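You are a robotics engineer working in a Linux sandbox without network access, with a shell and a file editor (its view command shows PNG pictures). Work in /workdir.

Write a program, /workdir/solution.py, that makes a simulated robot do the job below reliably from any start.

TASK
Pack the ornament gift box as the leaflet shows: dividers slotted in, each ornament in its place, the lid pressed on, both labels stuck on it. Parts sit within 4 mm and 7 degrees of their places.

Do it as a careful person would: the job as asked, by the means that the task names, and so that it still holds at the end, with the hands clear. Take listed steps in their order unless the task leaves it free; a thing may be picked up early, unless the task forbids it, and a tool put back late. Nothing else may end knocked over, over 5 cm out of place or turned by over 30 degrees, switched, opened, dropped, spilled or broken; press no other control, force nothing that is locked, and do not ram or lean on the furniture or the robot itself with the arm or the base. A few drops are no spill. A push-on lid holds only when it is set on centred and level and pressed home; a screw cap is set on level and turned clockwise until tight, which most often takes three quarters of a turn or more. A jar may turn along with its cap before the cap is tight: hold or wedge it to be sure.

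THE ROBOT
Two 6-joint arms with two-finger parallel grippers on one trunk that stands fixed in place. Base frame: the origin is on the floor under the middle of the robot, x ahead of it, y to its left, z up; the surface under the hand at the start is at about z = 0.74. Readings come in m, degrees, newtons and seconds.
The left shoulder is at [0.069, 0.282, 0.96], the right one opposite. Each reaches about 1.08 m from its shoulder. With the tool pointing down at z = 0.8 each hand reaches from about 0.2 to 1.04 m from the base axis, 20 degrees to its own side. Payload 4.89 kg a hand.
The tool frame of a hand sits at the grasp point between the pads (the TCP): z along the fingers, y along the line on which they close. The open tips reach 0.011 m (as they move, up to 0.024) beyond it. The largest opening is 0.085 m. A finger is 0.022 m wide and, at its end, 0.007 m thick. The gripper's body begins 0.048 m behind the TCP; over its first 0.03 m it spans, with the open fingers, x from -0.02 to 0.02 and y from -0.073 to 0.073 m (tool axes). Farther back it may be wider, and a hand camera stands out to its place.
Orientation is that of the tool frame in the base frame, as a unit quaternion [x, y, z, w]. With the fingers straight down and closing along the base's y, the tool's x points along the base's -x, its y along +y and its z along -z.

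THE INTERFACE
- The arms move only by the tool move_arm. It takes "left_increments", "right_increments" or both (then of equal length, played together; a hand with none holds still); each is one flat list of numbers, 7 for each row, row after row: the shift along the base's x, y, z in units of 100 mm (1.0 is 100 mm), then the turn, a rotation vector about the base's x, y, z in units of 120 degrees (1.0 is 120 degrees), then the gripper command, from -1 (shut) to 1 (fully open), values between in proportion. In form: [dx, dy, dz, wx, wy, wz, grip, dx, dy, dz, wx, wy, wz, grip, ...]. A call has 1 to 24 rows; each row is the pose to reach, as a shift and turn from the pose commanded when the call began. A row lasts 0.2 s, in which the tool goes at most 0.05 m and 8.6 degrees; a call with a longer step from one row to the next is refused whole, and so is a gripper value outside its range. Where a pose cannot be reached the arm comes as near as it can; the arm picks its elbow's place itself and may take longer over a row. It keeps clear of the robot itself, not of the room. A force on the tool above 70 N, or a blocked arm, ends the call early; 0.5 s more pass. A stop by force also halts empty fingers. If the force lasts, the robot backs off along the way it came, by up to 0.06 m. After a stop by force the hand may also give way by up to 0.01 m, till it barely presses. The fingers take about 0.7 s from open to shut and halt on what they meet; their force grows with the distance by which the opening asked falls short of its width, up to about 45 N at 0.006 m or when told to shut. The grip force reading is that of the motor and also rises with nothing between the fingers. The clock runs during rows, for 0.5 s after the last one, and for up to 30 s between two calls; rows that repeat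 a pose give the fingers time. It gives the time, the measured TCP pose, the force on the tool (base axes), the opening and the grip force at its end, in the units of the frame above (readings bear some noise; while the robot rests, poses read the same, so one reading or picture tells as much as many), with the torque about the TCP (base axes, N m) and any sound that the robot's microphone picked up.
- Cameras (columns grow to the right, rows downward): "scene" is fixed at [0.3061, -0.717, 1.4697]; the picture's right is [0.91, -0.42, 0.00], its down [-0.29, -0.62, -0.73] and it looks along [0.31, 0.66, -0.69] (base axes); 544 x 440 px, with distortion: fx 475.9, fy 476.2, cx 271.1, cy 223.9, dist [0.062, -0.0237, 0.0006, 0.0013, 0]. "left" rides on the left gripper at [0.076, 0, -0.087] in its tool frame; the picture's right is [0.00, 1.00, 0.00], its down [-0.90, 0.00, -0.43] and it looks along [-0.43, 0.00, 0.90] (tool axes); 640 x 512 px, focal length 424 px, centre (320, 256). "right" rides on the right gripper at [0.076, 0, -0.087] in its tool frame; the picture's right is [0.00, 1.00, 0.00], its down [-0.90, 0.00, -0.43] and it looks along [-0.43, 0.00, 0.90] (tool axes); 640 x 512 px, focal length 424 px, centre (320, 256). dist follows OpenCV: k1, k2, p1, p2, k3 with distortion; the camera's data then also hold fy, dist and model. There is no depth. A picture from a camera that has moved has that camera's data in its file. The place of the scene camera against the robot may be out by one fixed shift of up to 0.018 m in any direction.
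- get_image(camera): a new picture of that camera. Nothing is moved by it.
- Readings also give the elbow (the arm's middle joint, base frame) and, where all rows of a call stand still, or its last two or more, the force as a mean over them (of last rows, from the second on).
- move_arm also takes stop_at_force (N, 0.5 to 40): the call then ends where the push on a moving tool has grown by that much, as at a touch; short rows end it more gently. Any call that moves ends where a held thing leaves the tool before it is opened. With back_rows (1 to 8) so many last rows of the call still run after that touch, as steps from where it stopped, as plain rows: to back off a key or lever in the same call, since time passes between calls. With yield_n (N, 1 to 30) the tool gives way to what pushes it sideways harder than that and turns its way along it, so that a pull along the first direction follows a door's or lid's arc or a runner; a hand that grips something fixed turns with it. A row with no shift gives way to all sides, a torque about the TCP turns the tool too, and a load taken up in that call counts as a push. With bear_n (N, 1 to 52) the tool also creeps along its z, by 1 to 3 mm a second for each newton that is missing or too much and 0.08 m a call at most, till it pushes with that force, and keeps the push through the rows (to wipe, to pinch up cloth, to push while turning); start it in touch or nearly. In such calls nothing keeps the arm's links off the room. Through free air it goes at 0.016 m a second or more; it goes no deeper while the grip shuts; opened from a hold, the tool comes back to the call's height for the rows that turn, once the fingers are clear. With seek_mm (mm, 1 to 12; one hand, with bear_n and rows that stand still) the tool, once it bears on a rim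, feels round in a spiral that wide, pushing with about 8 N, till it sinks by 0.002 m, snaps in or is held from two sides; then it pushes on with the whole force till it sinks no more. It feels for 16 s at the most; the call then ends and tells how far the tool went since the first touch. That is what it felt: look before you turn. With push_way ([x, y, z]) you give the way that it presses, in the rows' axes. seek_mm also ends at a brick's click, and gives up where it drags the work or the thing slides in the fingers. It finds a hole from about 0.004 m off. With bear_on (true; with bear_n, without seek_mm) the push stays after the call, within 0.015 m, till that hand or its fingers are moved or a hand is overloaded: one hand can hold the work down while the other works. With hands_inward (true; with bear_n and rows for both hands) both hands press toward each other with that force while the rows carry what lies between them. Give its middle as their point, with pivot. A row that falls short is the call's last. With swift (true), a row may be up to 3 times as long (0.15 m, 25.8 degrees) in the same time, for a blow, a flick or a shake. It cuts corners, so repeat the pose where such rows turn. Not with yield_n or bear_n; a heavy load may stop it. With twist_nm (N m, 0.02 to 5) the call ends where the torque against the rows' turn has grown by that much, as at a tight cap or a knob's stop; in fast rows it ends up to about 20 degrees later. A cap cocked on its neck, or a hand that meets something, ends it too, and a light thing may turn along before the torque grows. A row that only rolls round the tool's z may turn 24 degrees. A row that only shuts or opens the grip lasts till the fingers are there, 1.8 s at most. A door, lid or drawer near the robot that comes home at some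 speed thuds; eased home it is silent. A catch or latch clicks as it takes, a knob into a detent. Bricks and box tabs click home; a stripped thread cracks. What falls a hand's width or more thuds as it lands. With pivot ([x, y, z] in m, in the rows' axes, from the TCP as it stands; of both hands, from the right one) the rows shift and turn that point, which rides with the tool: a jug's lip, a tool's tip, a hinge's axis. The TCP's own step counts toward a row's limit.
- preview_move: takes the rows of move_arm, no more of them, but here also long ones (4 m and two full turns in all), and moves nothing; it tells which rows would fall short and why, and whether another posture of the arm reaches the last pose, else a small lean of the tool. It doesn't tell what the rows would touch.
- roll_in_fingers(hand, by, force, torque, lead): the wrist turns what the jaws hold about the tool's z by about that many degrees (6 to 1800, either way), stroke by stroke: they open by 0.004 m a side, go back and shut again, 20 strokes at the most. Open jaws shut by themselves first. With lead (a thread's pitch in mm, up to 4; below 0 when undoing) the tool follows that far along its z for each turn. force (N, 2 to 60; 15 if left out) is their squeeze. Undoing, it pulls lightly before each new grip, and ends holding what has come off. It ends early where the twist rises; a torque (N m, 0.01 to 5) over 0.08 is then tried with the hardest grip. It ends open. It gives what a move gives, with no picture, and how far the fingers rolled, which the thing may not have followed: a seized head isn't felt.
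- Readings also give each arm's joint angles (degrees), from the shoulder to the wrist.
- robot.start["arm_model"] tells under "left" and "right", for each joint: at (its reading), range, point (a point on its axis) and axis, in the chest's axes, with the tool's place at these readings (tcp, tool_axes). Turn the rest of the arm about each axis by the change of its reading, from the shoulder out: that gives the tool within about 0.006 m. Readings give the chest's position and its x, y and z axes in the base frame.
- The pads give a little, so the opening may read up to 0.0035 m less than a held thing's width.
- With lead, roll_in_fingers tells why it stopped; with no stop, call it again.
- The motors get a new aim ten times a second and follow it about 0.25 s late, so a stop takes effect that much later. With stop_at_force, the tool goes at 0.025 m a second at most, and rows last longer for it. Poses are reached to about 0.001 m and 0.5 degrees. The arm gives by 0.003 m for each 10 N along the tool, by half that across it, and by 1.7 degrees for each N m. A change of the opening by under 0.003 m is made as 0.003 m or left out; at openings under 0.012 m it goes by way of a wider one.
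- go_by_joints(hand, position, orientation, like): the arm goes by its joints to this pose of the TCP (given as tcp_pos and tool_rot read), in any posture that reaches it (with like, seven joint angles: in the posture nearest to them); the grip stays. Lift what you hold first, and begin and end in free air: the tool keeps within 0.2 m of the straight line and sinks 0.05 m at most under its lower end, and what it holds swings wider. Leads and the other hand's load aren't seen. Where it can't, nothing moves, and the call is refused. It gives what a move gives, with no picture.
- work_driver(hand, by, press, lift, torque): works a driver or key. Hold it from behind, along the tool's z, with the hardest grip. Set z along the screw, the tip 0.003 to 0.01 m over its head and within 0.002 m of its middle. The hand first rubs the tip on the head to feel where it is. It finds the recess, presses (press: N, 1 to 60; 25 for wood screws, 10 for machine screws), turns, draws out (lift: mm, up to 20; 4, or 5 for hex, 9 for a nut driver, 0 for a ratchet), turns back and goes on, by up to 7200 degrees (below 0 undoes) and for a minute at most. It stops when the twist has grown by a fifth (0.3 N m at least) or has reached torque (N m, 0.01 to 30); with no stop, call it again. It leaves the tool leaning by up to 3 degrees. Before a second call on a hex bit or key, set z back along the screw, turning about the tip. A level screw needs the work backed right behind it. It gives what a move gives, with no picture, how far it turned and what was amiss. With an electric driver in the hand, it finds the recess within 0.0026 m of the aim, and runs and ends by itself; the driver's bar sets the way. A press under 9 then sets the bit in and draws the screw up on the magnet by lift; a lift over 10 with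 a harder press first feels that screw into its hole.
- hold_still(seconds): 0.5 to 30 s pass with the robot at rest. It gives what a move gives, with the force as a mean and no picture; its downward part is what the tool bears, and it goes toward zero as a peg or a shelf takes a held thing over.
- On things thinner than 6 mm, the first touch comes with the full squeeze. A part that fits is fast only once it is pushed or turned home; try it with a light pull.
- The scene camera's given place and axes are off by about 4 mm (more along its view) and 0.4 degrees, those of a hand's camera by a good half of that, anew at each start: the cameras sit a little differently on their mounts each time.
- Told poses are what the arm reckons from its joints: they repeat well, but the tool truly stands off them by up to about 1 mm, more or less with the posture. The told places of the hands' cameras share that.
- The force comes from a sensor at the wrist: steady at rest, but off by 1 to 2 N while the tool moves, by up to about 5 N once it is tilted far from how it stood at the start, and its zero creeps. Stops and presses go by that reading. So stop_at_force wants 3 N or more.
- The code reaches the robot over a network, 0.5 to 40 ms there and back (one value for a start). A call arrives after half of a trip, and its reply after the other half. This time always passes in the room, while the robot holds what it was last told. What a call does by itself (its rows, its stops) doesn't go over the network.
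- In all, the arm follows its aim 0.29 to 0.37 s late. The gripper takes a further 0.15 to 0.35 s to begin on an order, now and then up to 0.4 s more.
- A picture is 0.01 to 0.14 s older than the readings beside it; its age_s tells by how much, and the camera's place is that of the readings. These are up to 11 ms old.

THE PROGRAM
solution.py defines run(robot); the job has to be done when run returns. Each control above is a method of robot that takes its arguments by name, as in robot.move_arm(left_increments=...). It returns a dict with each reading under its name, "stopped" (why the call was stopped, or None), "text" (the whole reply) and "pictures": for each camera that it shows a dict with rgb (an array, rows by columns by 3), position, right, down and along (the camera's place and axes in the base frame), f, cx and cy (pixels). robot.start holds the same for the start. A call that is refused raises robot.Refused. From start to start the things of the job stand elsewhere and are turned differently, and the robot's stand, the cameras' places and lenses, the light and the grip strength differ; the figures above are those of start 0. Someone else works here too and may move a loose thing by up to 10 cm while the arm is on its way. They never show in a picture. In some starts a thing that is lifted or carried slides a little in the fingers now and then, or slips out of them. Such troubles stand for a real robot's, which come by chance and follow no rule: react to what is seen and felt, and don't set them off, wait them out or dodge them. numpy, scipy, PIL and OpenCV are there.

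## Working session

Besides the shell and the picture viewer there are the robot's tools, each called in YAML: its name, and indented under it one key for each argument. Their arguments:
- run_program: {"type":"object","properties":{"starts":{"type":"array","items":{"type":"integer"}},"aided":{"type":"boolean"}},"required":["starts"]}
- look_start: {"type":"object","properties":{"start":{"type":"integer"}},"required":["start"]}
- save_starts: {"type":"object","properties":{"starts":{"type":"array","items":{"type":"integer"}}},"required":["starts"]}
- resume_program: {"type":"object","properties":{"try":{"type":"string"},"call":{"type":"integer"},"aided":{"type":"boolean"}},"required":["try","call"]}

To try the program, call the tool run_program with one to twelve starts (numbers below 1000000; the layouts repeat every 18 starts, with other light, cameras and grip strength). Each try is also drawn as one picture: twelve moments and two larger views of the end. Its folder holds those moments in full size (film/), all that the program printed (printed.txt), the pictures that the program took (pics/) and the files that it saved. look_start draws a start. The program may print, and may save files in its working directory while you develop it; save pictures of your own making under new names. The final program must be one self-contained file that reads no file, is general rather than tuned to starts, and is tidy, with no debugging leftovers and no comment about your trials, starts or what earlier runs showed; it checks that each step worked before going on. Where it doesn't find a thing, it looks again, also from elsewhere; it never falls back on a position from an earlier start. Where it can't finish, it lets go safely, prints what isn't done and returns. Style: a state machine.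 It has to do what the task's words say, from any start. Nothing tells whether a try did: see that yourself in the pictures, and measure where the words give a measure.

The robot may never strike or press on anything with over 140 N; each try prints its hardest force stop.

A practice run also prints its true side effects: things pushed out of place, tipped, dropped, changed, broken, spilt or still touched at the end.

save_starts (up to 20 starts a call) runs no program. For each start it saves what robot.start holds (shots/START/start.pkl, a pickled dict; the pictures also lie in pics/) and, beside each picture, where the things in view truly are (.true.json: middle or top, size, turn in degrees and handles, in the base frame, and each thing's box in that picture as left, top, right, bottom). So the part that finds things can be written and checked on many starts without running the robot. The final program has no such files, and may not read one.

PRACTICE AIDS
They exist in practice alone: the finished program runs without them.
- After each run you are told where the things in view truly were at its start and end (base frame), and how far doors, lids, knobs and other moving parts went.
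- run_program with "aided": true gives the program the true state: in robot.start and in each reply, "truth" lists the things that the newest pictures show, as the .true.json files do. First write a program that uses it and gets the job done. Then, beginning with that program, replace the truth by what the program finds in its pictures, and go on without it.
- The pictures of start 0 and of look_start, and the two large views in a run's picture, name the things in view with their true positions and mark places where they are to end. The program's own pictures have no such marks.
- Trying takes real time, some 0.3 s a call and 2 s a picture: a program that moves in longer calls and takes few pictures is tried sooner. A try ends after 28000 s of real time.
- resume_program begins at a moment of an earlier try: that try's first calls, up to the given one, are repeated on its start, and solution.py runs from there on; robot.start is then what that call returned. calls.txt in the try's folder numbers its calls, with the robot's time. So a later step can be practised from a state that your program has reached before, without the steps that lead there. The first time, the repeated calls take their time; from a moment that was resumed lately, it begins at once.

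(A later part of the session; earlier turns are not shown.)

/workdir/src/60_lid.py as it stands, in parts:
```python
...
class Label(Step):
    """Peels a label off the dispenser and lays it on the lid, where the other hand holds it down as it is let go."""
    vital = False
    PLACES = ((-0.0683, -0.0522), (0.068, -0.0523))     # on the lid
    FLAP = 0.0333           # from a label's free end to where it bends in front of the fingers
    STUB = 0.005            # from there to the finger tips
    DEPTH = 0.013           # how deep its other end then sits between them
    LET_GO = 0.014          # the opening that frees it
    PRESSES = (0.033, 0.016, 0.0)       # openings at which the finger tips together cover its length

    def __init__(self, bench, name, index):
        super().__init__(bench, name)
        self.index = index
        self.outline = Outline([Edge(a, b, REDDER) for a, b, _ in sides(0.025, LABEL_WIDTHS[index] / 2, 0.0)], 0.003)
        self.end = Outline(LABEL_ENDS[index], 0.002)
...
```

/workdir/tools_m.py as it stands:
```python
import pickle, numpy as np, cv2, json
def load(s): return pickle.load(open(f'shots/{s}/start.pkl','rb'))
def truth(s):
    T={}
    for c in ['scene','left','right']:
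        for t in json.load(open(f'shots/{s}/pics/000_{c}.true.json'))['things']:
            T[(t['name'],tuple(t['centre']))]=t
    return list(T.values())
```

```bash
cd /workdir && cat src/55_ornament.py
```

```text
@dataclass
class Push:
    """A push across a cell, in millimetres: with the back of the shut fingers, or with one pad of the open hand."""
    start: float            # y of the pushing face
    end: float
    height: float = 3.0     # of the finger tip over the tray's floor
    opening: float = 0.0
    lean: float = 0.0


@dataclass
class Way:
    """How one kind of ornament is handled, in millimetres. The cells leave no room for the fingers
    round its place, so it is set down beside it and pushed, or let go from a little higher."""
    width: float            # between the pads
    squeeze: float          # the opening asked for
    release: float
    depth: float            # of the finger tips beyond its middle
    along: tuple            # places along it where it can be gripped
    down_y: float           # where it is set down
    drop: float = 0.0
    push: Push = None


WAYS = {
    "cone": Way(29.6, 26.6, 32, 5, (-4,), 32, push=Push(49.5, 39.3)),
    "yarn": Way(31, 23, 37, 4, (0,), 33.5, push=Push(52, 40.8)),
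    "gold": Way(35, 32, 37, 4.5, (0,), 60.9, drop=28),
    "red": Way(35, 32, 37, 4.5, (0,), 60.9, drop=28),
    "cinnamon": Way(28, 24, 31, 5, (0, 15, -15, 28, -28), 49.5, push=Push(32, 48.2)),
    "sprig": Way(25, 22, 31.5, 1, (0, -12, 12), 29.6, drop=7.5, push=Push(45, 34.7, 21, 65, 12)),
}
CAP_TILT = 50.0


class Ornament(Step):
    """Puts one ornament of a kind in its place: x, y (mm) and yaw in the tray."""
    vital = False

    def __init__(self, bench, name, kind, x, y, yaw):
        super().__init__(bench, name)
        self.kind, self.shape, self.way = kind, SHAPES[kind], WAYS[kind]
        self.place_in_tray = (x * MM, y * MM, self.shape.rest, yaw)
        self.thing = self.cap = self.view = None
        self.lying = None       # where it is thought to lie in its cell
        self.pushed_to = None

    # ---- finding it

    def measure(self, views, frame, any_way=False, **plays):
        """Its frame near a rough one; None if nothing fits there."""
        turns = {"cone": np.arange(0, 360, 45), "sprig": (0, 180)}.get(self.kind, (0,)) if any_way else (0,)
        share, frame = max((fit_ornament(views, self.kind, frame.moved((0, 0, t)), **plays) for t in turns),
                           key=lambda fit: fit[0])
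        if self.kind == "sprig":
            berries, by_berries = match_berries(views, frame)
            if berries > 0.45:
                across = by_berries.local(frame.pos)[1]
                frame = Frame(by_berries.place((0, across * (abs(across) > 0.003), 0)), by_berries.yaw)
        return frame if share > 0.5 else None

    def find(self):
        bench = self.bench
        likely = [t for t in bench.things if t.kind == self.kind
                  or (SHAPES[t.kind].colour == self.shape.colour and t.blur > 0.3)]
        if not likely:
            return State.SEARCH
        wanted = min(likely, key=lambda t: (t.kind != self.kind) + length(t.frame.pos - bench.tray.pos))
        bench.things.remove(wanted)
        self.view = bench.look_at(wanted.frame.pos)
        bench.note(self.view)
        near = [t for t in bench.things if t.kind == self.kind and length(t.frame.pos - wanted.frame.pos) < 0.04]
        if not near:
            return State.FIND
        self.thing = min(near, key=lambda t: t.blur + length(t.frame.pos - wanted.frame.pos))
        start = self.view.on_level(self.view.project(self.thing.frame.pos), TABLE + 0.002 + self.shape.rest)
        frame = self.measure([self.view], Frame(start, self.thing.frame.yaw), True, z_play=0.3)
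        if frame is None:
            bench.things.remove(self.thing)
            return State.FIND
        self.thing.frame = frame
        self.cap = self.look_for_cap() if self.kind in BAUBLES else None
        return State.PICK

    def look_for_cap(self):
        """The direction of a bauble's cap: seen from above or else from the sides. None if it does not show."""
        bench, arm, views, centre = self.bench, self.bench.arm, [self.view], self.thing.frame.pos

        def look_from(yaws, slant):
            pose = next(bench.viewpoints(arm, centre, 0.17, slant, yaws), None)
            if pose and self.can_go(arm, pose):
                bench.travel(arm, pose, rest=2)
                views.append(arm.look())
                return (self.measure(views, self.thing.frame, z_play=3) or self.thing.frame).pos
            return centre

        cap, low = find_cap(self.view, self.kind, centre), (0.0, None)
        for yaw in arm.outward(centre) + np.array([0, 80, 155, -155, -80]):
            if cap is None and low[0] < 0.2:
                centre = look_from(yaw + span(15, 15), 63)
                cap, low = find_cap(views[-1], self.kind, centre), find_low_cap(views, centre)
        if cap is None:
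            return low[1] if low[0] > 0.06 else None
        if squareness(views[-1], centre, cap) < 0.77:
            centre = look_from(bearing(-cap) + span(30, 15), min(np.degrees(np.arccos(cap[2])), 63))
            caps = [(view, find_cap(view, self.kind, centre)) for view in views]
            seen = [(squareness(view, centre, way), k) for k, (view, way) in enumerate(caps) if way is not None]
            cap = caps[max(seen)[1]][1] if seen else cap
        return cap

    # ---- choosing a grip

    def holding(self, twist, lean=(0.0, 0.0, 0.0), along=0.0, depth=None):
        depth = self.way.depth if depth is None else depth
        return Hold(Pose(np.array([along * MM, 0.0, 0.0]), twist, lean).backed(tip_reach(self.way.width * MM) - depth * MM))

    def upright_grips(self, arm, frame, cap):
        """Picks after which the hand can put it straight down in the tray, each with its hold."""
        if cap is not None:
            first = np.cross(cap, (1.0, 0.01, 0.0) if cap[2] > 0.99 else UP)
            for angle, twist in itertools.product(range(0, 360, 15), (0, 180)):
                across = turn(cap * angle) @ first / length(first)
                hold = self.holding(twist)
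                axes = np.column_stack([np.cross(across, cap), across, cap]) @ turn([0.0, -CAP_TILT, 0.0])
                pick = pose_from(frame.pos + axes @ hold.tool.pos, axes @ hold.tool.axes, 0.0)
                if length(pick.lean) < 58 and abs(across[2]) < 0.3:
                    yield arm.unwound(pick), hold
        else:
            for along, twist in itertools.product(self.way.along, (0, 180)):
                hold = self.holding(twist, along=along)
                for yaw in range(0, 360, 15) if self.kind in BALLS else (0,):
                    yield hold.pose(arm, frame.moved((0, 0, yaw))), hold

    def openings(self):
        return 2 * self.shape.half[1] + np.array([0.016, 0.008])

    def set_down(self, turned=0.0):
        x, y, z, yaw = self.place_in_tray
        return self.bench.in_tray((x, np.sign(y) * self.way.down_y * MM, z + self.way.drop * MM, yaw + turned))

    def plan_direct(self, frame, cap):
        bench = self.bench
        clutter = bench.clutter(self.thing, max(TABLE, frame.pos[2] - self.shape.rest))
        for arm in bench.nearer_first(frame.pos):
            room, moves, ends = bench.room(arm), [], {}
            blocks = np.vstack([room, clutter])
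            for (pick, hold), turned in itertools.product(self.upright_grips(arm, frame, cap),
                                                          (0, 180) if self.kind == "cinnamon" else (0,)):
                put = hold.pose(arm, self.set_down(turned))
                key = tuple(np.r_[put.pos, put.yaw].round(4))
                if key not in ends:
                    around = [put.shifted(y * heading(put.yaw + 90)) for y in (-0.035, 0.035)]
                    ends[key] = bench.is_free(arm, around + [put.at_height(CRUISE)], 0.03, room)
                for opening in self.openings() if ends[key] else ():
                    gap = self.grasp_gap(arm, pick, opening, self.way.width * MM, blocks)
                    if gap >= 0:
                        turns = abs(pick.yaw - arm.outward(pick.pos)) + abs(put.yaw - arm.outward(put.pos))
                        cost = 0.00002 * turns + 0.3 * abs(hold.tool.pos[0]) - opening - min(gap, 0.006)
                        moves.append((cost, len(moves), Move(arm, pick, opening, hold, turn=turned), put))
                        break
            for _, _, move, put in sorted(moves)[:6]:
                if self.can_go(arm, move.pick.backed(0.05), put.at_height(CRUISE)):
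                    return move
        return None

    def any_grips(self):
        """All grips with which it can be moved, the plainest first: the hold as the fingers come down and as they
        have closed, the opening that this takes in addition, and how far a finger may give way on the table."""
        leans = [np.zeros(3)] + [size * heading(way) for size in (12, 22, 32, 40, 48) for way in range(0, 360, 30)]
        twists = range(0, 360, 30) if self.kind in BALLS else (0, 180)
        for skew, depth, give in ((0, 4, 0), (0, 0, 0), (25, 3, 0), (-25, 3, 0), (45, 2, 0), (-45, 2, 0), (0, -1, 5.5)):
            for lean, along, twist in itertools.product(leans, self.way.along, twists):
                if not (skew and self.kind in BALLS):
                    yield (self.holding(twist + skew, lean, along, depth),
                           self.holding(twist, lean @ spin(skew), along, depth),
                           0.036 * np.tan(np.radians(abs(skew))), give * MM)

    def plan_aside(self):
        """A move to a free place on the table; if it can be, one from where it can be taken straight to the tray."""
        bench, frame, width = self.bench, self.thing.frame, self.way.width * MM
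        clutter = bench.clutter(self.thing, max(TABLE, frame.pos[2] - self.shape.rest))
        spots = bench.free_spots()
        spots = spots[:3] + spots[3::max(1, len(spots) // 8)]
        arms = [(arm, np.vstack([bench.room(arm), clutter]), np.vstack([bench.room(arm), bench.clutter(self.thing)]))
                for arm in bench.nearer_first(frame.pos)]
        halfway = None
        for (taking, hold, wider, give), (arm, here, there) in itertools.product(self.any_grips(), arms):
            pick = taking.pose(arm, frame)
            holds = [self.holding(0, (pitch, 0.0, 0.0)) for pitch in (0, 18, -45)] if self.kind in BALLS else [hold]
            if self.cap is not None:
                least = 0.35 if halfway else min(0.35, self.cap[2] - 0.03)
                holds = [held for held in holds if held.tool.axes[2] @ pick.axes.T @ self.cap > least]
            opening = holds and arm.joints(pick) and next(
                (o for o in self.openings() + wider if self.grasp_gap(arm, pick.backed(give), o, width, here) >= 0), None)
            if not opening or not self.can_go(arm, pick.backed(0.05)):
                continue
            for held, spot, yaw in itertools.product(holds, spots, span(135, 45)):
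                aside = Frame(spot + self.shape.rest * UP, arm.outward(spot) + yaw - held.tool.yaw)
                put = held.pose(arm, aside)
                cap = None if self.cap is None else put.axes @ pick.axes.T @ self.cap
                if (self.grasp_gap(arm, put.backed(1.2 * give), self.way.release * MM + 0.004, width, there) >= 0
                        and self.can_go(arm, pick.backed(0.05), put.backed(0.05))):
                    halfway = halfway or Move(arm, pick, opening, held, aside)
                    if cap is not None and cap[2] < 0.35:
                        break
                    if self.plan_direct(aside, cap):
                        return Move(arm, pick, opening, held, aside)
        return halfway

    # ---- moving it

    def pick(self):
        planned = self.thing.frame
        self.move = move = self.plan_direct(planned, self.cap) or self.plan_aside()
        if move is None:
            raise Trouble("no arm can take it")
        view = self.hover()
        frame = self.measure([self.view, view], planned, z_play=3)
        again = frame and self.measure([view], frame, z_play=0.01)
        if again is None or length(again.pos - frame.pos) > 0.003 or length(flat(frame.pos - planned.pos)) > 0.005:
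            self.bench.note(view)
            return State.FIND
        frame = Frame(frame.pos, planned.yaw) if self.kind in BALLS else frame
        move.pick = Hold.of(planned, move.pick).pose(move.arm, frame)
        reach = self.shape.half[0] - self.shape.half[1]
        self.come_down()
        self.take(self.way.squeeze * MM, (0.018, 0.04), np.linspace((-reach, 0, 0), (reach, 0, 0), 5), 0.02)
        self.bench.things.remove(self.thing)
        self.lift()
        return State.SET_ASIDE if move.aside else State.PLACE

    def set_aside(self):
        bench, move, arm = self.bench, self.move, self.move.arm
        put = move.hold.pose(arm, move.aside)
        bench.travel(arm, put.raised(0.035))
        if not arm.holds:
            raise Trouble("it has slipped out of the fingers")
        arm.touch(put, 4)
        arm.grip(self.way.release * MM + 0.004)
        arm.go(put.backed(0.05), step=0.012, rest=0)
        bench.things.append(Thing(self.kind, move.aside))
        return State.FIND

    def place(self):
        move, arm = self.move, self.move.arm
        if move.aside:
            return State.SET_ASIDE
        view = self.show_tray(move.hold.pose(arm, self.set_down(move.turn)).at_height(CRUISE - 0.02))
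        expected = move.hold.frame(arm.actual)
        share, frame = fit_ornament([view], self.kind, expected, yaw_play=0.3, z_play=0.01)
        slide = expected.local(frame.pos)[0]
        if share > 0.8 and abs(slide) > 0.005 and self.kind not in BAUBLES:
            move.hold = Hold.of(Frame(expected.place((slide, 0, 0)), expected.yaw), arm.actual)
        put = move.hold.pose(arm, self.set_down(move.turn))
        arm.go(put.at_height(RIM + 0.045), rest=0)
        return self.lower(put)

    def lower(self, put):
        """Sets it down in its cell and draws the hand out."""
        arm = self.move.arm
        if arm.touch(put, 4) and arm.pose.pos[2] > put.pos[2] + (0.005 if self.way.drop else 0.012):
            raise Trouble("it met something on the way down")
        arm.grip(self.way.release * MM)
        arm.go(put.at_height(RIM + 0.04), step=0.008, rest=0)
        self.lying, self.pushed_to = self.set_down().moved((0, 0, 0, -self.way.drop)), None
        return State.CHECK

    # ---- bringing it to its exact place

    def error(self):
        """How far it lies from its place: along the cell and outward (mm), and turned (degrees)."""
        goal = self.bench.in_tray(self.place_in_tray)
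        along, across, _ = (self.lying.pos - goal.pos) @ spin(self.bench.tray.yaw) / MM
        turned = 0.0 if self.kind in BALLS else wrap(self.lying.yaw - goal.yaw)
        return along, across * np.sign(self.place_in_tray[1]), turned

    def check(self):
        bench = self.bench
        if self.lying is None:
            return State.FIND
        view = bench.look_at(self.lying.pos + 0.3 * flat(bench.tray.pos - self.lying.pos), 0.25, self.move.arm)
        before = bench.tray
        if not bench.track_tray(view):
            bench.refind_tray(bench.arm)
            self.lying = Frame(bench.tray.place(before.local(self.lying.pos)), self.lying.yaw + bench.tray.yaw - before.yaw)
            return State.CHECK
        bench.note(view)
        frame = self.measure([view], self.lying, z_play=0.01)
        if frame is None or length(frame.pos - self.lying.pos) > 0.02:
            self.lying = None
            return State.FIND
        self.lying = frame
        bench.things = [t for t in bench.things if SHAPES[t.kind].colour != self.shape.colour
                        or (np.abs(frame.local(t.frame.pos)) > self.shape.half)[:2].any()]
        along, across, turned = self.error()
        if self.way.push and (self.is_short() or self.is_off_line()):
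            return State.CORRECT
        bench.packed.append((self.kind, self.place_in_tray))
        self.judge(np.hypot(along, across), turned)
        return State.DONE

    def is_short(self):
        push = self.way.push
        return self.error()[1] * np.sign(push.start - push.end) > 1.8

    def is_off_line(self):
        """Whether a push would not do, and there is still room for the fingers round it."""
        along, across, turned = self.error()
        near_set_down = abs(across + abs(self.place_in_tray[1]) / MM - self.way.down_y) < 3
        return near_set_down and (abs(along) > 2.2 or abs(turned) > 6)

    def correct(self):
        return self.shift() if self.is_off_line() else self.push()

    def shift(self):
        """Takes it again where it lies and sets it down in line with its place."""
        move, arm = self.move, self.move.arm
        along, _, turned = self.error()
        move.hold = self.holding(round(move.hold.tool.yaw / 180) * 180, along=min(self.way.along, key=abs))
        put = move.hold.pose(arm, self.set_down(move.turn))
        pick = replace(put, yaw=put.yaw + turned).shifted(along * MM * heading(self.bench.tray.yaw))
        self.bench.travel(arm, pick.at_height(RIM + 0.04), opening=self.way.release * MM, rest=3)
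        if arm.touch(pick, 5) and arm.pose.pos[2] > pick.pos[2] + 0.004:
            raise Trouble("the fingers met something beside it")
        arm.squeeze(self.way.squeeze * MM, arm.pose)
        arm.go(pick.raised(0.003), put.raised(0.003), step=0.002)
        return self.lower(put)

    def push(self):
        """Pushes it across its cell; a further push goes as much farther as is still missing."""
        arm, push = self.move.arm, self.way.push
        x, y, _, yaw = self.place_in_tray
        direction, across = np.sign(push.end - push.start), self.error()[1]
        end = push.end if self.pushed_to is None else self.pushed_to - across
        start = push.start if push.opening else end + across - 3 * direction
        outward = np.sign(y) * heading(self.bench.tray.yaw + 90)

        def pose(face):
            at = self.bench.in_tray((x + self.way.along[0] * MM * np.cos(np.radians(yaw)),
                                     np.sign(y) * face * MM, push.height * MM, 0))
            down = self.move.hold.tool.yaw + self.set_down(self.move.turn).yaw
            hand = arm.unwound(tips_at(at.pos, down, push.lean * direction * outward, push.opening * MM))
            sideways = hand.axes[:, 1] * np.sign(hand.axes[:, 1] @ outward) * direction
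            return hand.shifted(sideways * MM * (push.opening / 2 if push.opening else -13))

        self.bench.travel(arm, pose(start).backed(0.045), opening=push.opening * MM, rest=4)
        if arm.touch(pose(start), 5) and arm.pose.pos[2] > pose(start).pos[2] + 0.004:
            raise Trouble("the fingers met something beside it")
        arm.go(pose(end), step=0.001)
        arm.go(pose(end - direction), pose(end - direction).backed(0.05), step=0.012, rest=0)
        self.lying, self.pushed_to = self.lying.moved((*(-across * outward[:2]), 0)), end
        return State.CHECK
```

```bash
cd /workdir && for s in 5 8 15 16 29 32; do echo $s; grep -A6 "^#1[78]" runs/076_start$s/log.txt | grep -E "pick>|place>|check>done" | cut -c1-130; done; cat off.py; cat viz.py | head -60
```

```text
5
   pick>place @81 cpu 9 right lean 45 yaw 70 open 33 w 0.4 
   place>check @112 cpu 2 trayerr [ 1.4 -1.3  0.4]
   check>done @114 cpu 0 seen 0.64 [-0.7 -1.9  0. ] 0.0 trayerr [ 0.6 -0.1 -0.4]
   pick>place @127 cpu 2 right lean 45 yaw -111 open 33 w 0.4 
   place>check @158 cpu 2 trayerr [ 0.8 -0.6 -0.4]
   check>done @160 cpu 0 seen 0.70 [ 0.5 -0.4  0. ] 0.0 trayerr [ 1.2 -1.3  0.5]
8
   pick>place @81 cpu 9 right lean 45 yaw 129 open 33 w 0.4 
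   place>check @109 cpu 2 trayerr [ 0.4  0.5 -0.4]
   check>done @111 cpu 0 seen 0.84 [-0.3 -0.2  0. ] 0.0 trayerr [-0.4  0.7 -0.3]
   pick>place @125 cpu 5 right lean 45 yaw 128 open 33 w 0.4 
   place>check @155 cpu 1 trayerr [-0.6  0.6 -0.4]
   check>done @157 cpu 0 seen 0.73 [-2.8 -0.6  0. ] 0.0 trayerr [-0.5  1.1 -0.4]
15
   pick>place @89 cpu 8 right lean 30 yaw 53 open 40 w 0.4 
   place>check @118 cpu 2 trayerr [ 0.3  1.2 -0.3]
   check>done @120 cpu 0 seen 0.56 [0.3 0.6 0. ] 0.0 trayerr [ 0.6  1.2 -0.2]
   pick>place @133 cpu 2 right lean 45 yaw 53 open 33 w 0.4 
   place>check @162 cpu 2 trayerr [0.2 0.6 0.1]
   check>done @164 cpu 0 seen 0.78 [ 1.2 -0.1  0. ] -4.0 trayerr [-0.2  2.2 -0.3]
16
   pick>place @82 cpu 6 right lean 45 yaw 99 open 33 w 0.5 
   place>check @111 cpu 2 trayerr [-1.8  1.2  0.1]
   check>done @114 cpu 0 seen 0.70 [-1.6  1.7  0. ] 1.2 trayerr [0.4 0.4 0.2]
   pick>place @128 cpu 2 right lean 38 yaw 99 open 36 w 0.5 
   place>check @157 cpu 2 trayerr [-1.   1.   0.1]
   check>done @160 cpu 0 seen 0.82 [-2.8  2.   0. ] 0.0 trayerr [0.9 0.9 0.2]
29
   pick>place @134 cpu 4 left lean 30 yaw 97 open 40 w 0.3 
   place>check @163 cpu 2 trayerr [-0.9 -1.   0.5]
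   check>done @165 cpu 0 seen 0.79 [-2.4 -1.9  0. ] 0.0 trayerr [-1.2 -0.8  0.5]
32
   pick>place @137 cpu 2 right lean 45 yaw -72 open 33 w 0.3 
   place>check @167 cpu 2 trayerr [-1.7 -0.6  0.2]
   check>done @169 cpu 0 seen 0.62 [-2.4 -0.   0. ] 1.3 trayerr [-1.2 -0.2  0.2]
from viz import *
import tools_m
KIND={'red bauble':'red','gold bauble':'gold','red yarn ball':'yarn','gilded pine cone':'cone','berry sprig':'sprig','cinnamon bundle':'cinnamon'}
class Fake:
    def __init__(s,st=0): s.start=tools_m.load(st)
def bench(run,i):
    b=Bench(Fake()); d=pickle.load(open(f'{run}/state{i:02d}.pkl','rb')); d.pop('n')
    for n,(m,g,ask,p) in d.pop('arms').items(): a=b.arms[n]; a.mount,a.grey,a.asked=m,g,.085; a.pose=a.park
    b.arm=b.arms[d.pop('arm')]; b.racked=[r for r in RACK if r in d['racked']]; d.pop('racked'); b.__dict__.update(d)
    b.slotted=[(s.half,s.place_in_tray) for s in agenda(b)[1:min(i,4)]]
    return b
def worst(blocks,sph):
    if sph is None: return None
    local = (sph[:, :3] - blocks[:, None, :3]) @ blocks[:, 3:12].reshape(-1, 3, 3)
    beyond = np.abs(local) - blocks[:, None, 12:15]
    d = np.linalg.norm(np.maximum(beyond, 0), axis=-1) + np.minimum(beyond.max(-1), 0)- blocks[:, 15:] - sph[:, 3]
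    i,j=np.unravel_index(d.argmin(),d.shape); return round(d.min()*1000,1),'blk',blocks[i][[0,1,2,12,13,14,15]],'sph',j,sph[j]
from core import *
from geo import lp,gam
def overlay(v,O,f,measure=None,sc=1.5):
    measure=measure or measure_edges
    m=measure(v,O,f); e=misfit(v,O,f,m)
    im=np.clip(cv2.resize(gam(v.rgb[:,:,::-1],0.7)*(0.6+0.4*v.clear[...,None]),None,fx=sc,fy=sc,interpolation=cv2.INTER_CUBIC),0,255).astype(np.uint8)
    px,_,_,seen=O.in_view(v,f.pos,f.axes)
    for p in px[seen]: cv2.circle(im,tuple(((p+.5)*sc-.5).round().astype(int)),1,(255,0,0),-1)
    for p,x in zip(m[1],e): cv2.circle(im,tuple(((p+.5)*sc-.5).round().astype(int)),1,(0,255,0) if abs(x)<.8 else (0,0,255),-1)
    return im
def sheet(ims,n,f='tmp/a.png'):
    ims=list(ims)
    while len(ims)%n: ims.append(ims[0]*0)
    cv2.imwrite(f,np.vstack([np.hstack(ims[i:i+n]) for i in range(0,len(ims),n)]))
import pickle,glob
np.set_printoptions(precision=3,suppress=True,linewidth=200)
def lv(run,n):
    d=pickle.load(open(glob.glob(f'/workdir/runs/{run:03d}_*')[0]+f'/v{n:04d}.pkl','rb')) if isinstance(run,int) else pickle.load(open(f'{run}/v{n:04d}.pkl','rb'))
    v=View(d,d['opening'],d['mount'],d['grey']); v.d=d; v.truth=d['truth']; v.pose=Pose(*d['pose']); v.tray=d['tray'] and Frame(*d['tray']); return v
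def ttray(v):
    t=[x for x in v.truth or [] if 'kraft tray' in x['name']]
    return t and Frame(at_height(t[0]['centre'],RIM),v.tray.yaw+wrap(t[0]['yaw']-v.tray.yaw,180))
def plain(v,sc=1.0): return np.clip(cv2.resize(gam(v.rgb[:,:,::-1],0.7),None,fx=sc,fy=sc,interpolation=cv2.INTER_CUBIC),0,255).astype(np.uint8)
def dots(im,v,pts,col=(0,255,0),sc=1.0,r=1):
    for p in v.project(np.atleast_2d(pts)): cv2.circle(im,tuple(((p+.5)*sc-.5).round().astype(int)),r,col,-1)
    return im
```

```bash
cd /workdir && sed -i 's/    DEPTH = 0.013           # how deep/    DEPTH = 0.0115          # how deep/' src/60_lid.py && for r in 052 058 061 062; do python3 sm.py $r; done | cut -c1-900
```

```text
052_start0 1:FAIL F4 <the right arm stopped in row 4 (right hand> <the right arm fell short>x3 LEFT2
052_start1 4:0,1 C2 | 5:2,1 | 6:-1,-1 | 7:1,-1 | 8:0,-1 | 9:-1,-0 | 10:2,-0 | 11:0,-2 | 12:1,3 | 13:0,3 A1 | 14:0,0 | 15:1,0 A1 | 17:1,2 | 18:1,-0
052_start2 4:2,-0 | 5:1,0 | 6:0,-0 | 7:2,-0 | 8:1,-2 | 9:-2,-1 | 10:-1,1 | 11:-1,-2 t119 | 12:1,2 | 13:0,3 | 14:0,-1 | 15:-1,0 | 17:6,-2 | 18:6,5
052_start4 1:F1 <the right arm stopped in row 6 (right hand> LEFT2 | 3:<it did not go all the way down> <the tray was not where it had been> | 4:-1,-1 | 5:-1,-0 | 6:-1,-1 | 7:1,0 | 8:2,0 | 9:1,-0 | 10:3,-2 | 11:2,-1 | 12:-1,2 | 13:FAIL F5 <no arm can take it>x6 | 14:-1,-0 | 15:-0,0 A1 | 17:5,-1 | 18:1,-1
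052_start5 0:F5 | 4:1,1 | 5:2,2 | 6:2,-1 | 7:1,-1 | 8:1,-1 | 9:-2,-1 | 10:0,-1 | 11:-0,0 | 12:2,1 | 13:2,2 A1 | 14:0,0 C2 | 15:1,0 A1 | 16:S1 | 17:-3,-3 | 18:1,-2
052_start8 4:-2,1 C2 | 5:-1,1 | 6:-0,-0 | 7:1,-0 | 8:1,0 | 9:1,-1 | 10:-1,-2 | 11:-0,0 | 12:-2,3 | 13:-0,4 A1 | 14:0,-1 | 15:1,0 | 16:F1 | 17:-1,-2 | 18:-1,-2
058_start4 13:-0,1 A1
061_start0 1:FAIL S1 F5 <no arm can take it>x6
061_start3 4:-0,0 | 5:-0,0 | 6:0,-1 | 7:0,-1 | 8:1,-0 | 9:-3,-0 | 10:0,-0 | 11:-1,-1 | 12:0,2 | 13:-0,-0 | 14:1,1 | 15:0,0 | 17:FAIL <the right arm has no free way>x6 | 18:1,-0
061_start9 4:-3,0 C2 | 5:-0,0 | 6:0,-1 | 7:-2,-2 | 8:-0,-0 A1 | 9:-5,-0 t59 | 10:1,-0 | 11:-2,-0 | 12:0,1 | 13:-1,1 F1 | 14:-1,0 | 15:-1,0 | 17:-1,0 | 18:1,-0
061_start17 0:F1 | 4:1,-0 | 5:1,-1 | 6:2,0 | 7:0,0 | 8:2,-0 | 9:0,-1 | 10:3,-1 | 11:-2,-0 A1 | 12:1,0 | 13:-0,1 A1 S1 F2 <the fingers closed to 24.4 mm>x2 | 14:-1,-0 | 15:-0,-0 | 17:2,1 | 18:2,0
062_start18 4:-2,0 | 5:2,-0 C2 | 6:-0,-1 | 7:-1,-2 | 8:2,-1 | 9:-1,-1 | 10:-0,-0 | 11:-3,-3 t58 | 12:-0,-0 | 13:1,1 A1 | 14:0,0 | 15:0,0 C2 | 17:0,1 | 18:6,0
062_start24 4:1,0 | 5:2,0 C3 | 6:2,-1 | 7:1,-1 | 8:2,-1 | 9:-0,-0 | 10:2,0 | 11:-1,0 | 12:1,1 | 13:-0,-0 A1 | 14:1,1 | 15:1,0 A1 | 17:4,1 | 18:3,-0
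062_start25 4:1,1 C2 | 5:-0,-1 | 6:-0,-1 LEFT2 | 7:-0,1 LEFT1 | 8:3,-3 | 9:-2,0 | 10:4,0 t59 | 11:-2,-2 | 12:-1,3 A1 LEFT1 | 13:-1,-1 | 14:-0,1 | 15:-1,-1 C2 LEFT2 | 17:-1,2 | 18:1,2
062_start28 4:-1,1 | 5:-0,-0 | 6:0,-0 | 7:0,-1 A1 C2 | 8:1,-1 | 9:-2,-1 | 10:1,-1 | 11:-2,-1 | 12:0,0 | 13:1,1 | 14:-2,1 | 15:FAIL A1 S1 F5 <the left arm stopped in row 16 (left hand)> <no arm can take it>x5 LEFT2 | 16:FAIL <it caught on the tray's rim>x6
062_start29 4:2,-0 | 5:1,0 | 6:0,-0 | 7:1,-1 C2 | 8:1,1 | 9:-0,-1 | 10:1,-2 | 11:-1,-1 | 12:-0,-0 | 13:1,2 | 14:-1,-2 | 15:-1,2 | 17:FAIL F10 | 18:FAIL F10
062_start30 2:A1 <it did not go all the way down>x2 | 3:F1 <the right arm stopped in row 5 (right hand> LEFT2 | 4:2,0 | 5:-1,0 | 6:1,-1 | 7:1,-0 LEFT1 | 8:2,0 | 9:-0,-1 | 10:1,-1 | 11:1,-0 | 12:3,5 t60 | 13:2,1 F1 | 14:0,-2 | 15:0,0 A1 | 17:1,-1 | 18:1,0
062_start31 1:<the tray was not where it had been>x2 | 4:2,1 | 5:1,-1 | 6:1,-0 | 7:2,-2 S1 F1 | 8:1,-2 | 9:-1,-0 | 10:2,0 | 11:0,-1 | 12:-1,2 | 13:1,0 | 14:1,2 | 15:-0,-0 | 16:<it caught on the tray's rim> | 17:FAIL F5 <the fingers met something on the way to it>x6 | 18:1,3
062_start32 4:0,1 | 5:2,-0 C2 | 6:0,2 | 7:2,-0 A1 | 8:0,0 | 9:-2,-3 t54 | 10:1,-1 | 11:-2,-1 | 12:0,1 | 13:-1,-1 | 14:0,2 C2 | 15:-1,0 | 17:0,1 | 18:FAIL F5 <no arm can take it>x6
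```

```bash
cd /workdir && cat src/52_divider.py
```

```text
class Divider(Step):
    """Takes a divider from the rack, or from where it has fallen, and slots it into the tray."""

    def __init__(self, bench, name, slot, x):
        super().__init__(bench, name)
        self.slot, self.half = slot, slot[0]
        self.place_in_tray = (x, 0.0, DIVIDER_HEIGHT, 90.0 if x else 0.0)
        self.outline = Outline(divider_edges(self.half), 0.004)
        self.frame = None
        self.next_move = None   # of the other hand, if this one cannot slot it in as it holds it
        self.attempts = 0

    # ---- finding it

    def measure(self, view, near, reach):
        """Its frame as it stands in the rack."""
        _, frame = home_in([view], self.outline, near, reach, 3.0)
        share, frame = fit_outline([view], self.outline, frame)
        return frame if share > 0.45 else None

    def pick_out(self, views):
        """Its score and frame, wherever it lies."""
        return find_card([without(view, self.bench.known_lines()) for view in views], self.half)

    def find(self):
        bench = self.bench
        if self.slot not in bench.racked:
            return self.find_fallen()
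        expected = Frame(bench.rack.place((0.0, self.slot[1], 0.0)), bench.rack.yaw)
        view = bench.look_at(expected.pos, 0.26, slant=15)
        bench.note(view)
        self.frame = self.measure(view, expected, 0.012)
        if self.frame is None:
            return State.SEARCH
        bench.rack = Frame(self.frame.place((0.0, -self.slot[1], 0.0)), self.frame.yaw)
        return State.PICK

    def find_fallen(self):
        bench = self.bench
        views = bench.look_round(at_height(self.frame.pos, TABLE + 0.02))
        bench.track_tray(*views, reach=0.02)
        for view in views:
            bench.note(view)
        score, frame = self.pick_out(views)
        if score < 0.58:
            return State.SEARCH
        self.frame = frame
        off_place = bench.in_tray(self.place_in_tray).local(frame.place(corners((-self.half, self.half), (0,), (0,))))
        return State.CHECK if np.abs(off_place[:, 1:]).max() < 0.003 else State.PICK

    def search(self):
        bench = self.bench
        super().search()
        score, frame = find_rack(bench.views, bench.racked, bench.tray)
        if score > 0.13:
            bench.rack = frame
        if self.slot not in bench.racked:
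            self.frame = self.pick_out(bench.views)[1] or self.frame
        return State.FIND

    # ---- choosing a grip

    @staticmethod
    def holding(offset, twist, lean, width=0.0):
        return Hold(tips_at((offset, 0.0, -0.018 + abs(lean) * 0.00012), twist, (lean, 0.0, 0.0), width))

    def insertions(self, arm):
        """The ways in which an arm can slot it in, the best first: cost, hold, turn and the pose over the tray."""
        goal, room, ways = self.bench.in_tray(self.place_in_tray), self.bench.room(arm), []
        offsets = (0.022, -0.022, 0.045, -0.045) if self.place_in_tray[0] else (0.0, 0.03, -0.03)
        for lean, offset, twist, turned in itertools.product((0, 15, -15, 30, -30, 42, -42, 52, -52), offsets,
                                                             (0, 180), (0, 180)):
            hold = self.holding(offset, twist, lean)
            put = hold.pose(arm, goal.moved((0, 0, turned)))
            if (abs(offset - 0.05 * np.tan(np.radians(lean))) < self.half + 0.01
                    and self.bench.is_free(arm, [put, put.raised(0.06)], 0.0, room)):
                cost = 100 * abs(lean) + 3000 * abs(offset) + abs(put.yaw - arm.outward(put.pos))
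                ways.append((cost, hold, turned, put.raised(0.06)))
        return sorted(ways, key=lambda way: way[0])

    def plan_direct(self):
        """A pinch of its faces; if it lies aslant, closing the fingers may set it straighter."""
        bench, moves = self.bench, []
        for rank, arm in enumerate(bench.nearer_first(self.frame.pos)):
            blocks = np.vstack([bench.room(arm), bench.clutter(but=self.slot)])
            righting = [-np.sign(self.frame.roll) * skew for skew in (0, 12, 24) if skew <= abs(self.frame.roll)]
            for (cost, hold, turned, over), skew in itertools.product(self.insertions(arm), righting):
                pick, opening = hold.pose(arm, rolled(self.frame, skew)), 0.018 + 0.0006 * abs(skew)
                if (length(pick.lean) < 58 and self.grasp_gap(arm, pick, opening, 0.0, blocks) >= 0
                        and bench.is_free(arm, [pick.backed(0.06)], 0.0, blocks)):
                    cost += 700 * rank + abs(pick.yaw - arm.outward(pick.pos)) + 150 * abs(skew)
                    moves.append((cost, len(moves), Move(arm, pick, opening, hold, turn=turned), over))
        return next((move for _, _, move, over in sorted(moves) if self.can_go(move.arm, move.pick.backed(0.05), over)), None)

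    def plan_handover(self):
        """Any grip, on its faces or across its width, and the move with which the other hand takes over."""
        bench = self.bench
        arms = [(arm, np.vstack([bench.room(arm), bench.clutter()]), self.insertions(arm.partner)[:24])
                for arm in bench.nearer_first(self.frame.pos)]
        offsets = sorted(span(self.half - 0.015, 0.015), key=lambda offset: abs(abs(offset) - 0.04))
        for skew, lean, offset, side, twist, (arm, blocks, ways) in itertools.product(
                (0, 12, -12), (0, 20, -20), offsets, (90, -90, 180, 0), (0, 180), arms):
            width = DIVIDER_HEIGHT if side % 180 else 0.0
            hold, opening = self.holding(offset, twist, lean, width), 0.045 if width else 0.024
            pick = hold.pose(arm, rolled(self.frame, side + skew))
            if (length(pick.lean) < 50 and self.grasp_gap(arm, pick.backed(0.003), opening, width, blocks) >= 0
                    and self.can_go(arm, pick.backed(0.05))):
                for meeting, taking in self.meetings(arm, hold, side, offset, ways):
                    if self.can_go(arm, pick.backed(0.05), hold.pose(arm, rolled(meeting, side))):
                        return Move(arm, pick, opening, hold, rolled(meeting, side)), taking
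        raise Trouble("no arm can take it")

    def meetings(self, arm, hold, side, offset, ways):
        """Frames in the air at which the other hand can pinch it, each with that hand's move."""
        bench, other = self.bench, arm.partner
        blocks = np.vstack([bench.room(arm), bench.clutter()])
        for x, yaw, roll in itertools.product((0.52, 0.62), (0, 180, 30, 210, -30, 150), (-side / 2, side / 2)):
            meeting = Frame(np.array([x, 0.0, CRUISE + abs(side) * 0.0003]), yaw, roll=roll)
            giving = hold.pose(arm, rolled(meeting, side))
            if length(giving.lean) > 20 + abs(side) / 2 or not bench.is_free(arm, [giving, giving.backed(0.06)], 0.05, blocks):
                continue
            room = np.vstack([bench.room(other, giving), bench.clutter()])
            for _, pinch, turned, _ in ways:
                pick = pinch.pose(other, meeting)
                apart = abs(pinch.tool.pos[0] + 0.024 * pinch.tool.axes[0, 2] - offset)
                if apart > 0.04 and self.grasp_gap(other, pick, 0.03, 0.0, room) > 0.01:
                    yield meeting, Move(other, pick, 0.03, pinch, turn=turned)

    # ---- moving it

    def pick(self):
        bench, direct = self.bench, self.plan_direct()
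        self.move, self.next_move = (direct, None) if direct else self.plan_handover()
        move, view = self.move, self.hover()
        if self.slot in bench.racked:
            frame = self.measure(view, self.frame, 0.004)
            if frame is None:
                return State.FIND
            move.pick = move.hold.pose(move.arm, frame)
        elif card_outline(self.half, 0.004).shows([view], self.frame, 0.002) < 0.3:
            return State.FIND
        self.come_down()
        if move.opening > DIVIDER_HEIGHT:
            frame = move.hold.frame(move.pick)
            move.arm.touch(move.pick.backed(-0.008), 4, step=0.002)
            move.pick = move.arm.pose.backed(0.0004)
            move.arm.go(move.pick)
            move.hold = Hold.of(frame, move.pick)
        self.close()
        bench.racked = [slot for slot in bench.racked if slot is not self.slot]
        self.lift()
        return State.HAND_OVER if self.next_move else State.PLACE

    def close(self):
        squeeze, widths = (0.0342, (0.035, 0.039)) if self.move.opening > DIVIDER_HEIGHT else (0.0, (0.0005, 0.006))
        self.take(squeeze, widths, corners(span(self.half, self.half / 4), (0,), (-0.018,)), 0.022)
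        self.attempts = 0

    def hand_over(self):
        bench, giving, taking = self.bench, self.move, self.next_move
        self.attempts += 1
        bench.travel(giving.arm, giving.hold.pose(giving.arm, giving.aside))
        if not giving.arm.holds:
            raise Trouble("it has slipped out of the fingers")
        bench.travel(taking.arm, taking.pick.backed(0.05), giving.arm.pose, opening=taking.opening)
        self.move = taking
        try:
            self.come_down()
            self.close()
        except Trouble:
            self.move, bench.arm = giving, giving.arm
            taking.arm.follow(taking.pick.backed(0.06), step=0.012)
            raise
        self.next_move = None
        giving.arm.grip(giving.opening + 0.01)
        giving.arm.go(giving.arm.pose.backed(0.06), step=0.012)
        return State.PLACE

    def set_aside(self):
        """Stands it on the table, to be measured and taken anew."""
        self.let_go()
        self.frame = Frame(self.move.arm.pose.pos, 0.0)
        return State.FIND

    def place(self):
        bench, move, arm = self.bench, self.move, self.move.arm

        def pose(along, bottom, tilt=0.0, across=0.0):
            goal = bench.in_tray(self.place_in_tray).moved((0, 0, move.turn))
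            return move.hold.pose(arm, Frame(at_height(goal.place((along, across, 0)), bottom + DIVIDER_HEIGHT), goal.yaw, tilt))

        self.show_tray(pose(0.0, RIM + 0.03))
        self.attempts += 1
        tilt = np.degrees(0.006 / self.half)
        arm.go(pose(-0.005, RIM + 0.014, tilt), step=0.02)
        if arm.touch(pose(-0.005, RIM + 0.002, tilt), 5):
            raise Trouble("its lower end did not go into the tray")
        arm.go(pose(0.0022, RIM + 0.002, tilt), step=0.003)
        if arm.touch(pose(0.0022, RIM - 0.004), 6) or arm.touch(pose(0.0012, RIM - 0.008), 6):
            raise Trouble("it caught on the way in")
        for across in MM * np.array([0, 1, -1, 2, -2]):
            if across:
                arm.go(pose(0.0012, 0.0, across=across).at_height(arm.pose.pos[2] + 0.004), step=0.002)
            arm.touch(pose(0.0012, FLOOR - 0.003, across=across), 12)
            short = arm.actual.pos[2] - pose(0.0, FLOOR).pos[2]
            if short < 0.004:
                break
        if short > 0.011:
            raise Trouble("it did not go all the way down")
        arm.grip(0.012)
        arm.go(arm.pose.backed(0.04), step=0.015, rest=0)
        return State.CHECK

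    def check(self):
        bench = self.bench
        bench.measure_tray(bench.arm)
        self.frame, arm = bench.in_tray(self.place_in_tray), bench.arm
        yaw = arm.outward(self.frame.pos) + wrap(self.frame.yaw - arm.outward(self.frame.pos), 180)
        for x in (-0.035, 0.035):
            if not -0.004 < self.feel_top(arm, self.frame.place((x, 0.0, 0.0)), yaw, 6) < 0.003:
                return State.FIND
        bench.slotted.append((self.half, self.place_in_tray))
        return State.DONE

    def recover(self):
        arm = self.move.arm if self.move and self.move.arm.load is not None else self.bench.arm
        if arm.load is not None:
            self.frame = self.move.hold.frame(arm.actual)
        carried = arm.load is not None and arm.holds
        if arm.pose.pos[2] < CRUISE - 0.03:
            arm.follow(arm.pose.raised(0.05) if carried else arm.pose.backed(0.05), step=0.015)
        self.bench.arm = arm
        if not carried:
            arm.load = None
            return State.FIND
        if self.attempts > 1:
            return State.SET_ASIDE
        return State.HAND_OVER if self.next_move else State.PLACE
```

```bash
cd /workdir && sed -n '/^#1 /,/^#4 /p' runs/062_start30/log.txt | cut -c1-170; cat mv.py; awk '/-- the long divider pick/,/-- the first short divider find/' runs/062_start30/moves.txt | cut -c1-170 | head -40
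```

```text
#1 the long divider  @38 t=100
   find>pick @40 cpu 0
   pick>place @49 cpu 1 right lean 0 yaw -57 open 18 w 2.9 
   place>check @63 cpu 1 trayerr [0.5 0.6 0.5]
   check>done @71 cpu 0 trayerr [0.  0.6 0.4]
#2 the first short divider  @71 t=157
   find>pick @73 cpu 0
   pick>place @82 cpu 1 right lean 0 yaw -57 open 18 w 2.9 
the first short divider: it did not go all the way down
   recover>place @99 cpu 0
the first short divider: it did not go all the way down
   recover>set_aside @116 cpu 0
   set_aside>find @120 cpu 0
   find>pick @128 cpu 6 LOOSE p0 r-0 z18 e0.5 t0
   pick>place @137 cpu 1 right lean 0 yaw -8 open 18 w 2.9 
   place>check @147 cpu 0 trayerr [-0.1  0.3 -0.1]
   check>done @155 cpu 0 trayerr [ 0.3  0.1 -0.3]
#3 the second short divider  @155 t=297
   find>pick @157 cpu 0
   pick>place @165 cpu 1 right lean 0 yaw -57 open 18 w 2.9 
      ! 166 stopped in row 5 (right hand): the held thing left the tool; the commanded pose is now the w 0.0
      heard 166 thud
the second short divider: the right arm stopped in row 5 (right hand): the held thing left the tool
   recover>find @166 cpu 0
   find>pick @174 cpu 9 LOOSE p0 r-91 z16 e1.1 t90
   pick>hand_over @184 cpu 1 right lean 1 yaw 131 open 45 w 36.1 ASIDE
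   hand_over>place @193 cpu 0
   place>check @204 cpu 0 trayerr [ 0.1 -1.  -0.4]
   check>done @212 cpu 0 trayerr [ 0.2 -0.2  0. ]
#4 the first pine cone  @212 t=404
import re,sys,glob
r,s=sys.argv[1].split(':'); a,b=map(int,sys.argv[2:4])
for l in open(glob.glob('/workdir/runs/%03d_start%s'%(int(r),s))[0]+'/moves.txt'):
    m=re.match(r'(\d+) ',l)
    if m and a<=int(m[1])<=b: print(re.sub(r'\s+',' ',re.sub(r'T \[.*?\] ','',l) if len(sys.argv)<5 else l).replace('stop None','').replace('stopped in row','!').replace('hand): the','')[:140])
-- the long divider pick
41 r t110 [753.  -77.8 887.2] F [0.3 0.  0.3] T [-20.  50.  10.] w 85.1 rows 22 stop None 
42 r t112 [752.  -76.8 838.2] F [0.3 0.4 0.2] T [-70.  50.  10.] w 85.1 rows 6 stop None 
44 r t114 [751.9 -76.8 838.3] F [0.  0.5 0.1] T [-90.  10.  10.] w 18.0 rows 2 stop None 
45 r t115 [752.7 -78.  823.9] F [0.1 0.2 0.2] T [-20.  20.  10.] w 18.0 rows 1 stop None 
46 r t117 [752.3 -77.6 787.7] F [0.  0.2 0.2] T [-30.   0.   0.] w 18.0 rows 9 stop 6 
47 r t119 [752.3 -77.6 787.7] F [0.2 0.3 0.3] T [-40.  10.  10.] w 2.9 rows 2 stop None 
48 r t120 [752.3 -77.6 787.7] F [0.3 0.1 0.4] T [-20.  40.   0.] w 2.9 rows 2 stop None 
49 r t121 [752.1 -77.7 848.5] F [ 0.2  0.  -0.4] T [-20.  40.   0.] w 2.9 rows 6 stop None 
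-- the long divider place
50 r t126 [552.2 -72.1 856.1] F [ 0.3  0.1 -0.1] T [  0.  50. -10.] w 2.9 rows 22 stop None 
51 r t127 [552.1 -72.1 856.2] F [ 0.1  0.1 -0.4] T [  0.  20. -10.] w 2.9 rows 1 stop None 
53 r t129 [ 546.1 -121.4  856.3] F [ 0.   0.2 -0.3] T [-20.  10.  10.] w 2.9 rows 4 stop None 
55 r t130 [551.7 -72.  855.9] F [ 0.4 -0.3 -0.3] T [40. 70.  0.] w 2.9 rows 3 stop None 
56 r t132 [551.6 -76.8 840.2] F [ 0.1  0.2 -0.1] T [-10.  50.   0.] w 2.9 rows 2 stop None 
57 r t133 [551.4 -76.7 827.6] F [0.3 0.3 0.1] T [-30.  50.   0.] w 2.9 rows 4 stop 5 
58 r t134 [552.8 -69.3 827.9] F [0.3 0.  0.1] T [20. 50.  0.] w 2.9 rows 4 stop None 
59 r t135 [553.1 -70.  822.7] F [-0.3  0.1  0. ] T [  0. -30.  10.] w 2.9 rows 2 stop 6 
60 r t136 [552.3 -71.  818.2] F [-0.1 -0.1 -0.1] T [ 10. -10.  10.] w 2.9 rows 2 stop 6 
61 r t139 [552.6 -71.  785.7] F [-1.2 -1.6  6.8] T [500. -30.  50.] w 2.9 rows 9 stop 12 
62 r t141 [552.6 -71.  785.7] F [0.2 0.1 0.1] T [ 0. 50.  0.] w 12.1 rows 2 stop None 
63 r t142 [552.4 -71.  822.9] F [-0.1  0.2 -0.4] T [-20. -10.  10.] w 12.1 rows 3 stop None 
-- the long divider check
64 r t145 [553.8 -87.2 954.9] F [ 0.   0.5 -0.1] T [-70.  10.  10.] w 85.1 rows 8 stop None 
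66 r t148 [ 547.9 -105.4  829.2] F [ 0.   0.  -0.1] T [-10.  10.  10.] w 0.0 rows 9 stop None 
67 r t150 [ 548.2 -105.5  803.7] F [0.6 0.1 0.7] T [40. 70. 10.] w 0.0 rows 9 stop 6 stopped in row 9 (right hand): the force on the tool changed
68 r t151 [ 547.9 -105.8  829.1] F [ 0.1 -0.4 -0.5] T [ 50.  10. -10.] w 0.0 rows 1 stop None 
69 r t154 [556.4 -36.3 828.3] F [ 0.5  0.2 -0.2] T [-20.  80.  10.] w 0.0 rows 9 stop None 
70 r t156 [557.2 -35.9 803.8] F [0.3 0.3 1.2] T [-20.  30.  10.] w 0.0 rows 9 stop 6 stopped in row 9 (right hand): the force on the tool changed
71 r t157 [556.7 -35.9 828.5] F [ 0.6  0.3 -0.5] T [-50.  80. -10.] w 0.0 rows 1 stop None 
-- the first short divider find
```

```bash
cd /workdir && sed -n '/^#15 /,/^#16 /p' runs/062_start28/log.txt | cut -c1-170; cat t_lab.py; awk '/-- the second berry sprig set_aside/,/-- the lid find/' runs/062_start28/moves.txt | cut -c1-170 | head -30
```

```text
#15 the second berry sprig  @408 t=800
   find>pick @410 cpu 0
   pick>set_aside @419 cpu 1 left lean 12 yaw 158 open 44 w 26.0 ASIDE
   set_aside>find @425 cpu 0
   find>pick @427 cpu 0
   pick>place @435 cpu 0 left lean 0 yaw -164 open 44 w 25.6 
      ! 436 stopped in row 16 (left hand): the held thing left the tool; the commanded pose is now the w 20.4
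the second berry sprig: the left arm stopped in row 16 (left hand): the held thing left the tool
   recover>check @436 cpu 0
   check>find @436 cpu 0 trayerr [-0.3  0.5  0.1]
   find>search @436 cpu 0
   search>find @455 cpu 3
   find>pick @457 cpu 0
the second berry sprig: no arm can take it
   recover>check @457 cpu 0
   check>find @457 cpu 0 trayerr [-0.3  0.5  0.1] TRUE [  3.9   3.5 176. ] tilt 109
   find>pick @459 cpu 0
the second berry sprig: no arm can take it
   recover>check @459 cpu 0
   check>find @459 cpu 0 trayerr [-0.3  0.5  0.1] TRUE [  3.9   3.5 176. ] tilt 109
   find>pick @461 cpu 0
the second berry sprig: no arm can take it
   recover>check @461 cpu 0
   check>find @461 cpu 0 trayerr [-0.3  0.5  0.1] TRUE [  3.9   3.5 176. ] tilt 109
   find>pick @463 cpu 0
the second berry sprig: no arm can take it
   recover>check @463 cpu 0
   check>find @463 cpu 0 trayerr [-0.3  0.5  0.1] TRUE [  3.9   3.5 176. ] tilt 109
   find>pick @465 cpu 0
the second berry sprig: no arm can take it
#16 the lid  @465 t=1018
from viz import *
import os,sys
def views(R,name,tags):
    for f in sorted(os.listdir(R)):
        if f[0]=='v' and f.endswith('pkl') and int(f[1:5])>380:
            v=lv(R,int(f[1:5])); v.n=int(f[1:5])
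            if name in v.d['tag'][0] and v.d['tag'][1] in tags: yield v
if __name__=='__main__':
    ims=[]
    for a in sys.argv[1:]:
        R,n=a.split(':')
        for k in n.split(','):
            v=lv('runs/'+R,int(k)); ims.append(plain(v,0.8)); cv2.putText(ims[-1],R[-7:]+' '+k,(5,15),0,.5,(0,0,255))
    sheet(ims,3)
-- the second berry sprig set_aside
420 l t832 [839.7 231.9 880. ] F [-0.4 -0.3  0.5] T [ 80. -20.   0.] w 26.0 rows 22 stop None 
421 l t837 [671.3 116.4 880.5] F [-0.1 -0.5  0.4] T [90.  0. 20.] w 26.0 rows 22 stop None 
422 l t838 [663.1 110.7 808.5] F [ 0.3 -0.4  0.4] T [90. 50. 20.] w 26.0 rows 4 stop None 
423 l t841 [663.5 110.9 774.1] F [ 0.1 -0.4  1.7] T [60. 20. 30.] w 26.0 rows 9 stop 4 
424 l t842 [663.3 110.9 772.9] F [ 0.3 -0.9  0.9] T [140.  70.  30.] w 35.9 rows 2 stop None 
425 l t844 [652.7 112.8 822.4] F [ 0.4 -0.6  0.2] T [100.  60. -10.] w 35.9 rows 5 stop None 
-- the second berry sprig find
426 l t846 [642.9 109.2 865.2] F [ 1.1 -0.5  1.5] T [ 60. 210.  30.] w 85.3 rows 8 stop None 
-- the second berry sprig pick
428 l t849 [668.3 109.9 828.3] F [ 0.3 -1.1  0.6] T [180.  40.  10.] w 85.3 rows 9 stop None 
430 l t851 [668.2 110.4 828.9] F [ 0.  -0.8  0.9] T [150.   0.   0.] w 44.1 rows 2 stop None 
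431 l t852 [668.5 110.2 811.3] F [-0.3 -1.3  0.2] T [220. -40. -10.] w 44.1 rows 1 stop None 
432 l t854 [668.8 110.1 776.6] F [-0.5 -1.2  0.6] T [190. -90.  20.] w 44.1 rows 9 stop 6 
433 l t856 [668.8 110.1 777.1] F [ 0.1 -0.9  3.4] T [160.  90.   0.] w 25.6 rows 2 stop None 
434 l t858 [668.8 110.1 777.1] F [ 0.2 -0.8  2.4] T [ 190. -140.   10.] w 25.6 rows 2 stop None 
435 l t859 [668.4 110.2 836.5] F [-0.3 -1.   0. ] T [160. -40. -20.] w 25.6 rows 5 stop None 
-- the second berry sprig place
436 l t863 [555.7  14.4 880.2] F [ 0.  -1.1  0.8] T [190.   0. -20.] w 20.4 rows 19 stop None stopped in row 16 (left hand): the held thing left the tool;
-- the second berry sprig recover
-- the second berry sprig check
-- the second berry sprig find
-- the second berry sprig search
437 l t866 [ 400.5  350.  1079.7] F [-0.3 -1.4  0.6] T [220. -70. -20.] w 20.4 rows 13 stop None 
438 l t868 [ 400.5  350.  1079.7] F [-0.2 -1.6  0.8] T [250. -60. -20.] w 0.0 rows 2 stop None 
439 r t869 [ 400.1 -459.7 1080.1] F [ 1.2 -0.1  0.2] T [ 10. 190. -10.] w 85.3 rows 4 stop None 
440 r t872 [ 400.1 -459.7 1080.1] F [ 1.1 -0.2  0.1] T [ 10. 170. -10.] w 0.0 rows 2 stop None 
441 r t873 [ 507.  -347.1 1109.2] F [ 1.9 -0.8 -1.3] T [ 70. 360. -60.] w 0.0 rows 6 stop None 
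443 r t875 [ 399.4 -459.8 1079.4] F [0.7 0.  0.3] T [  0. 120. -10.] w 0.0 rows 5 stop None 
444 l t877 [ 437.   312.7 1110. ] F [-1.4 -0.7 -0.7] T [ 120. -180.  -40.] w 0.0 rows 5 stop None 
```

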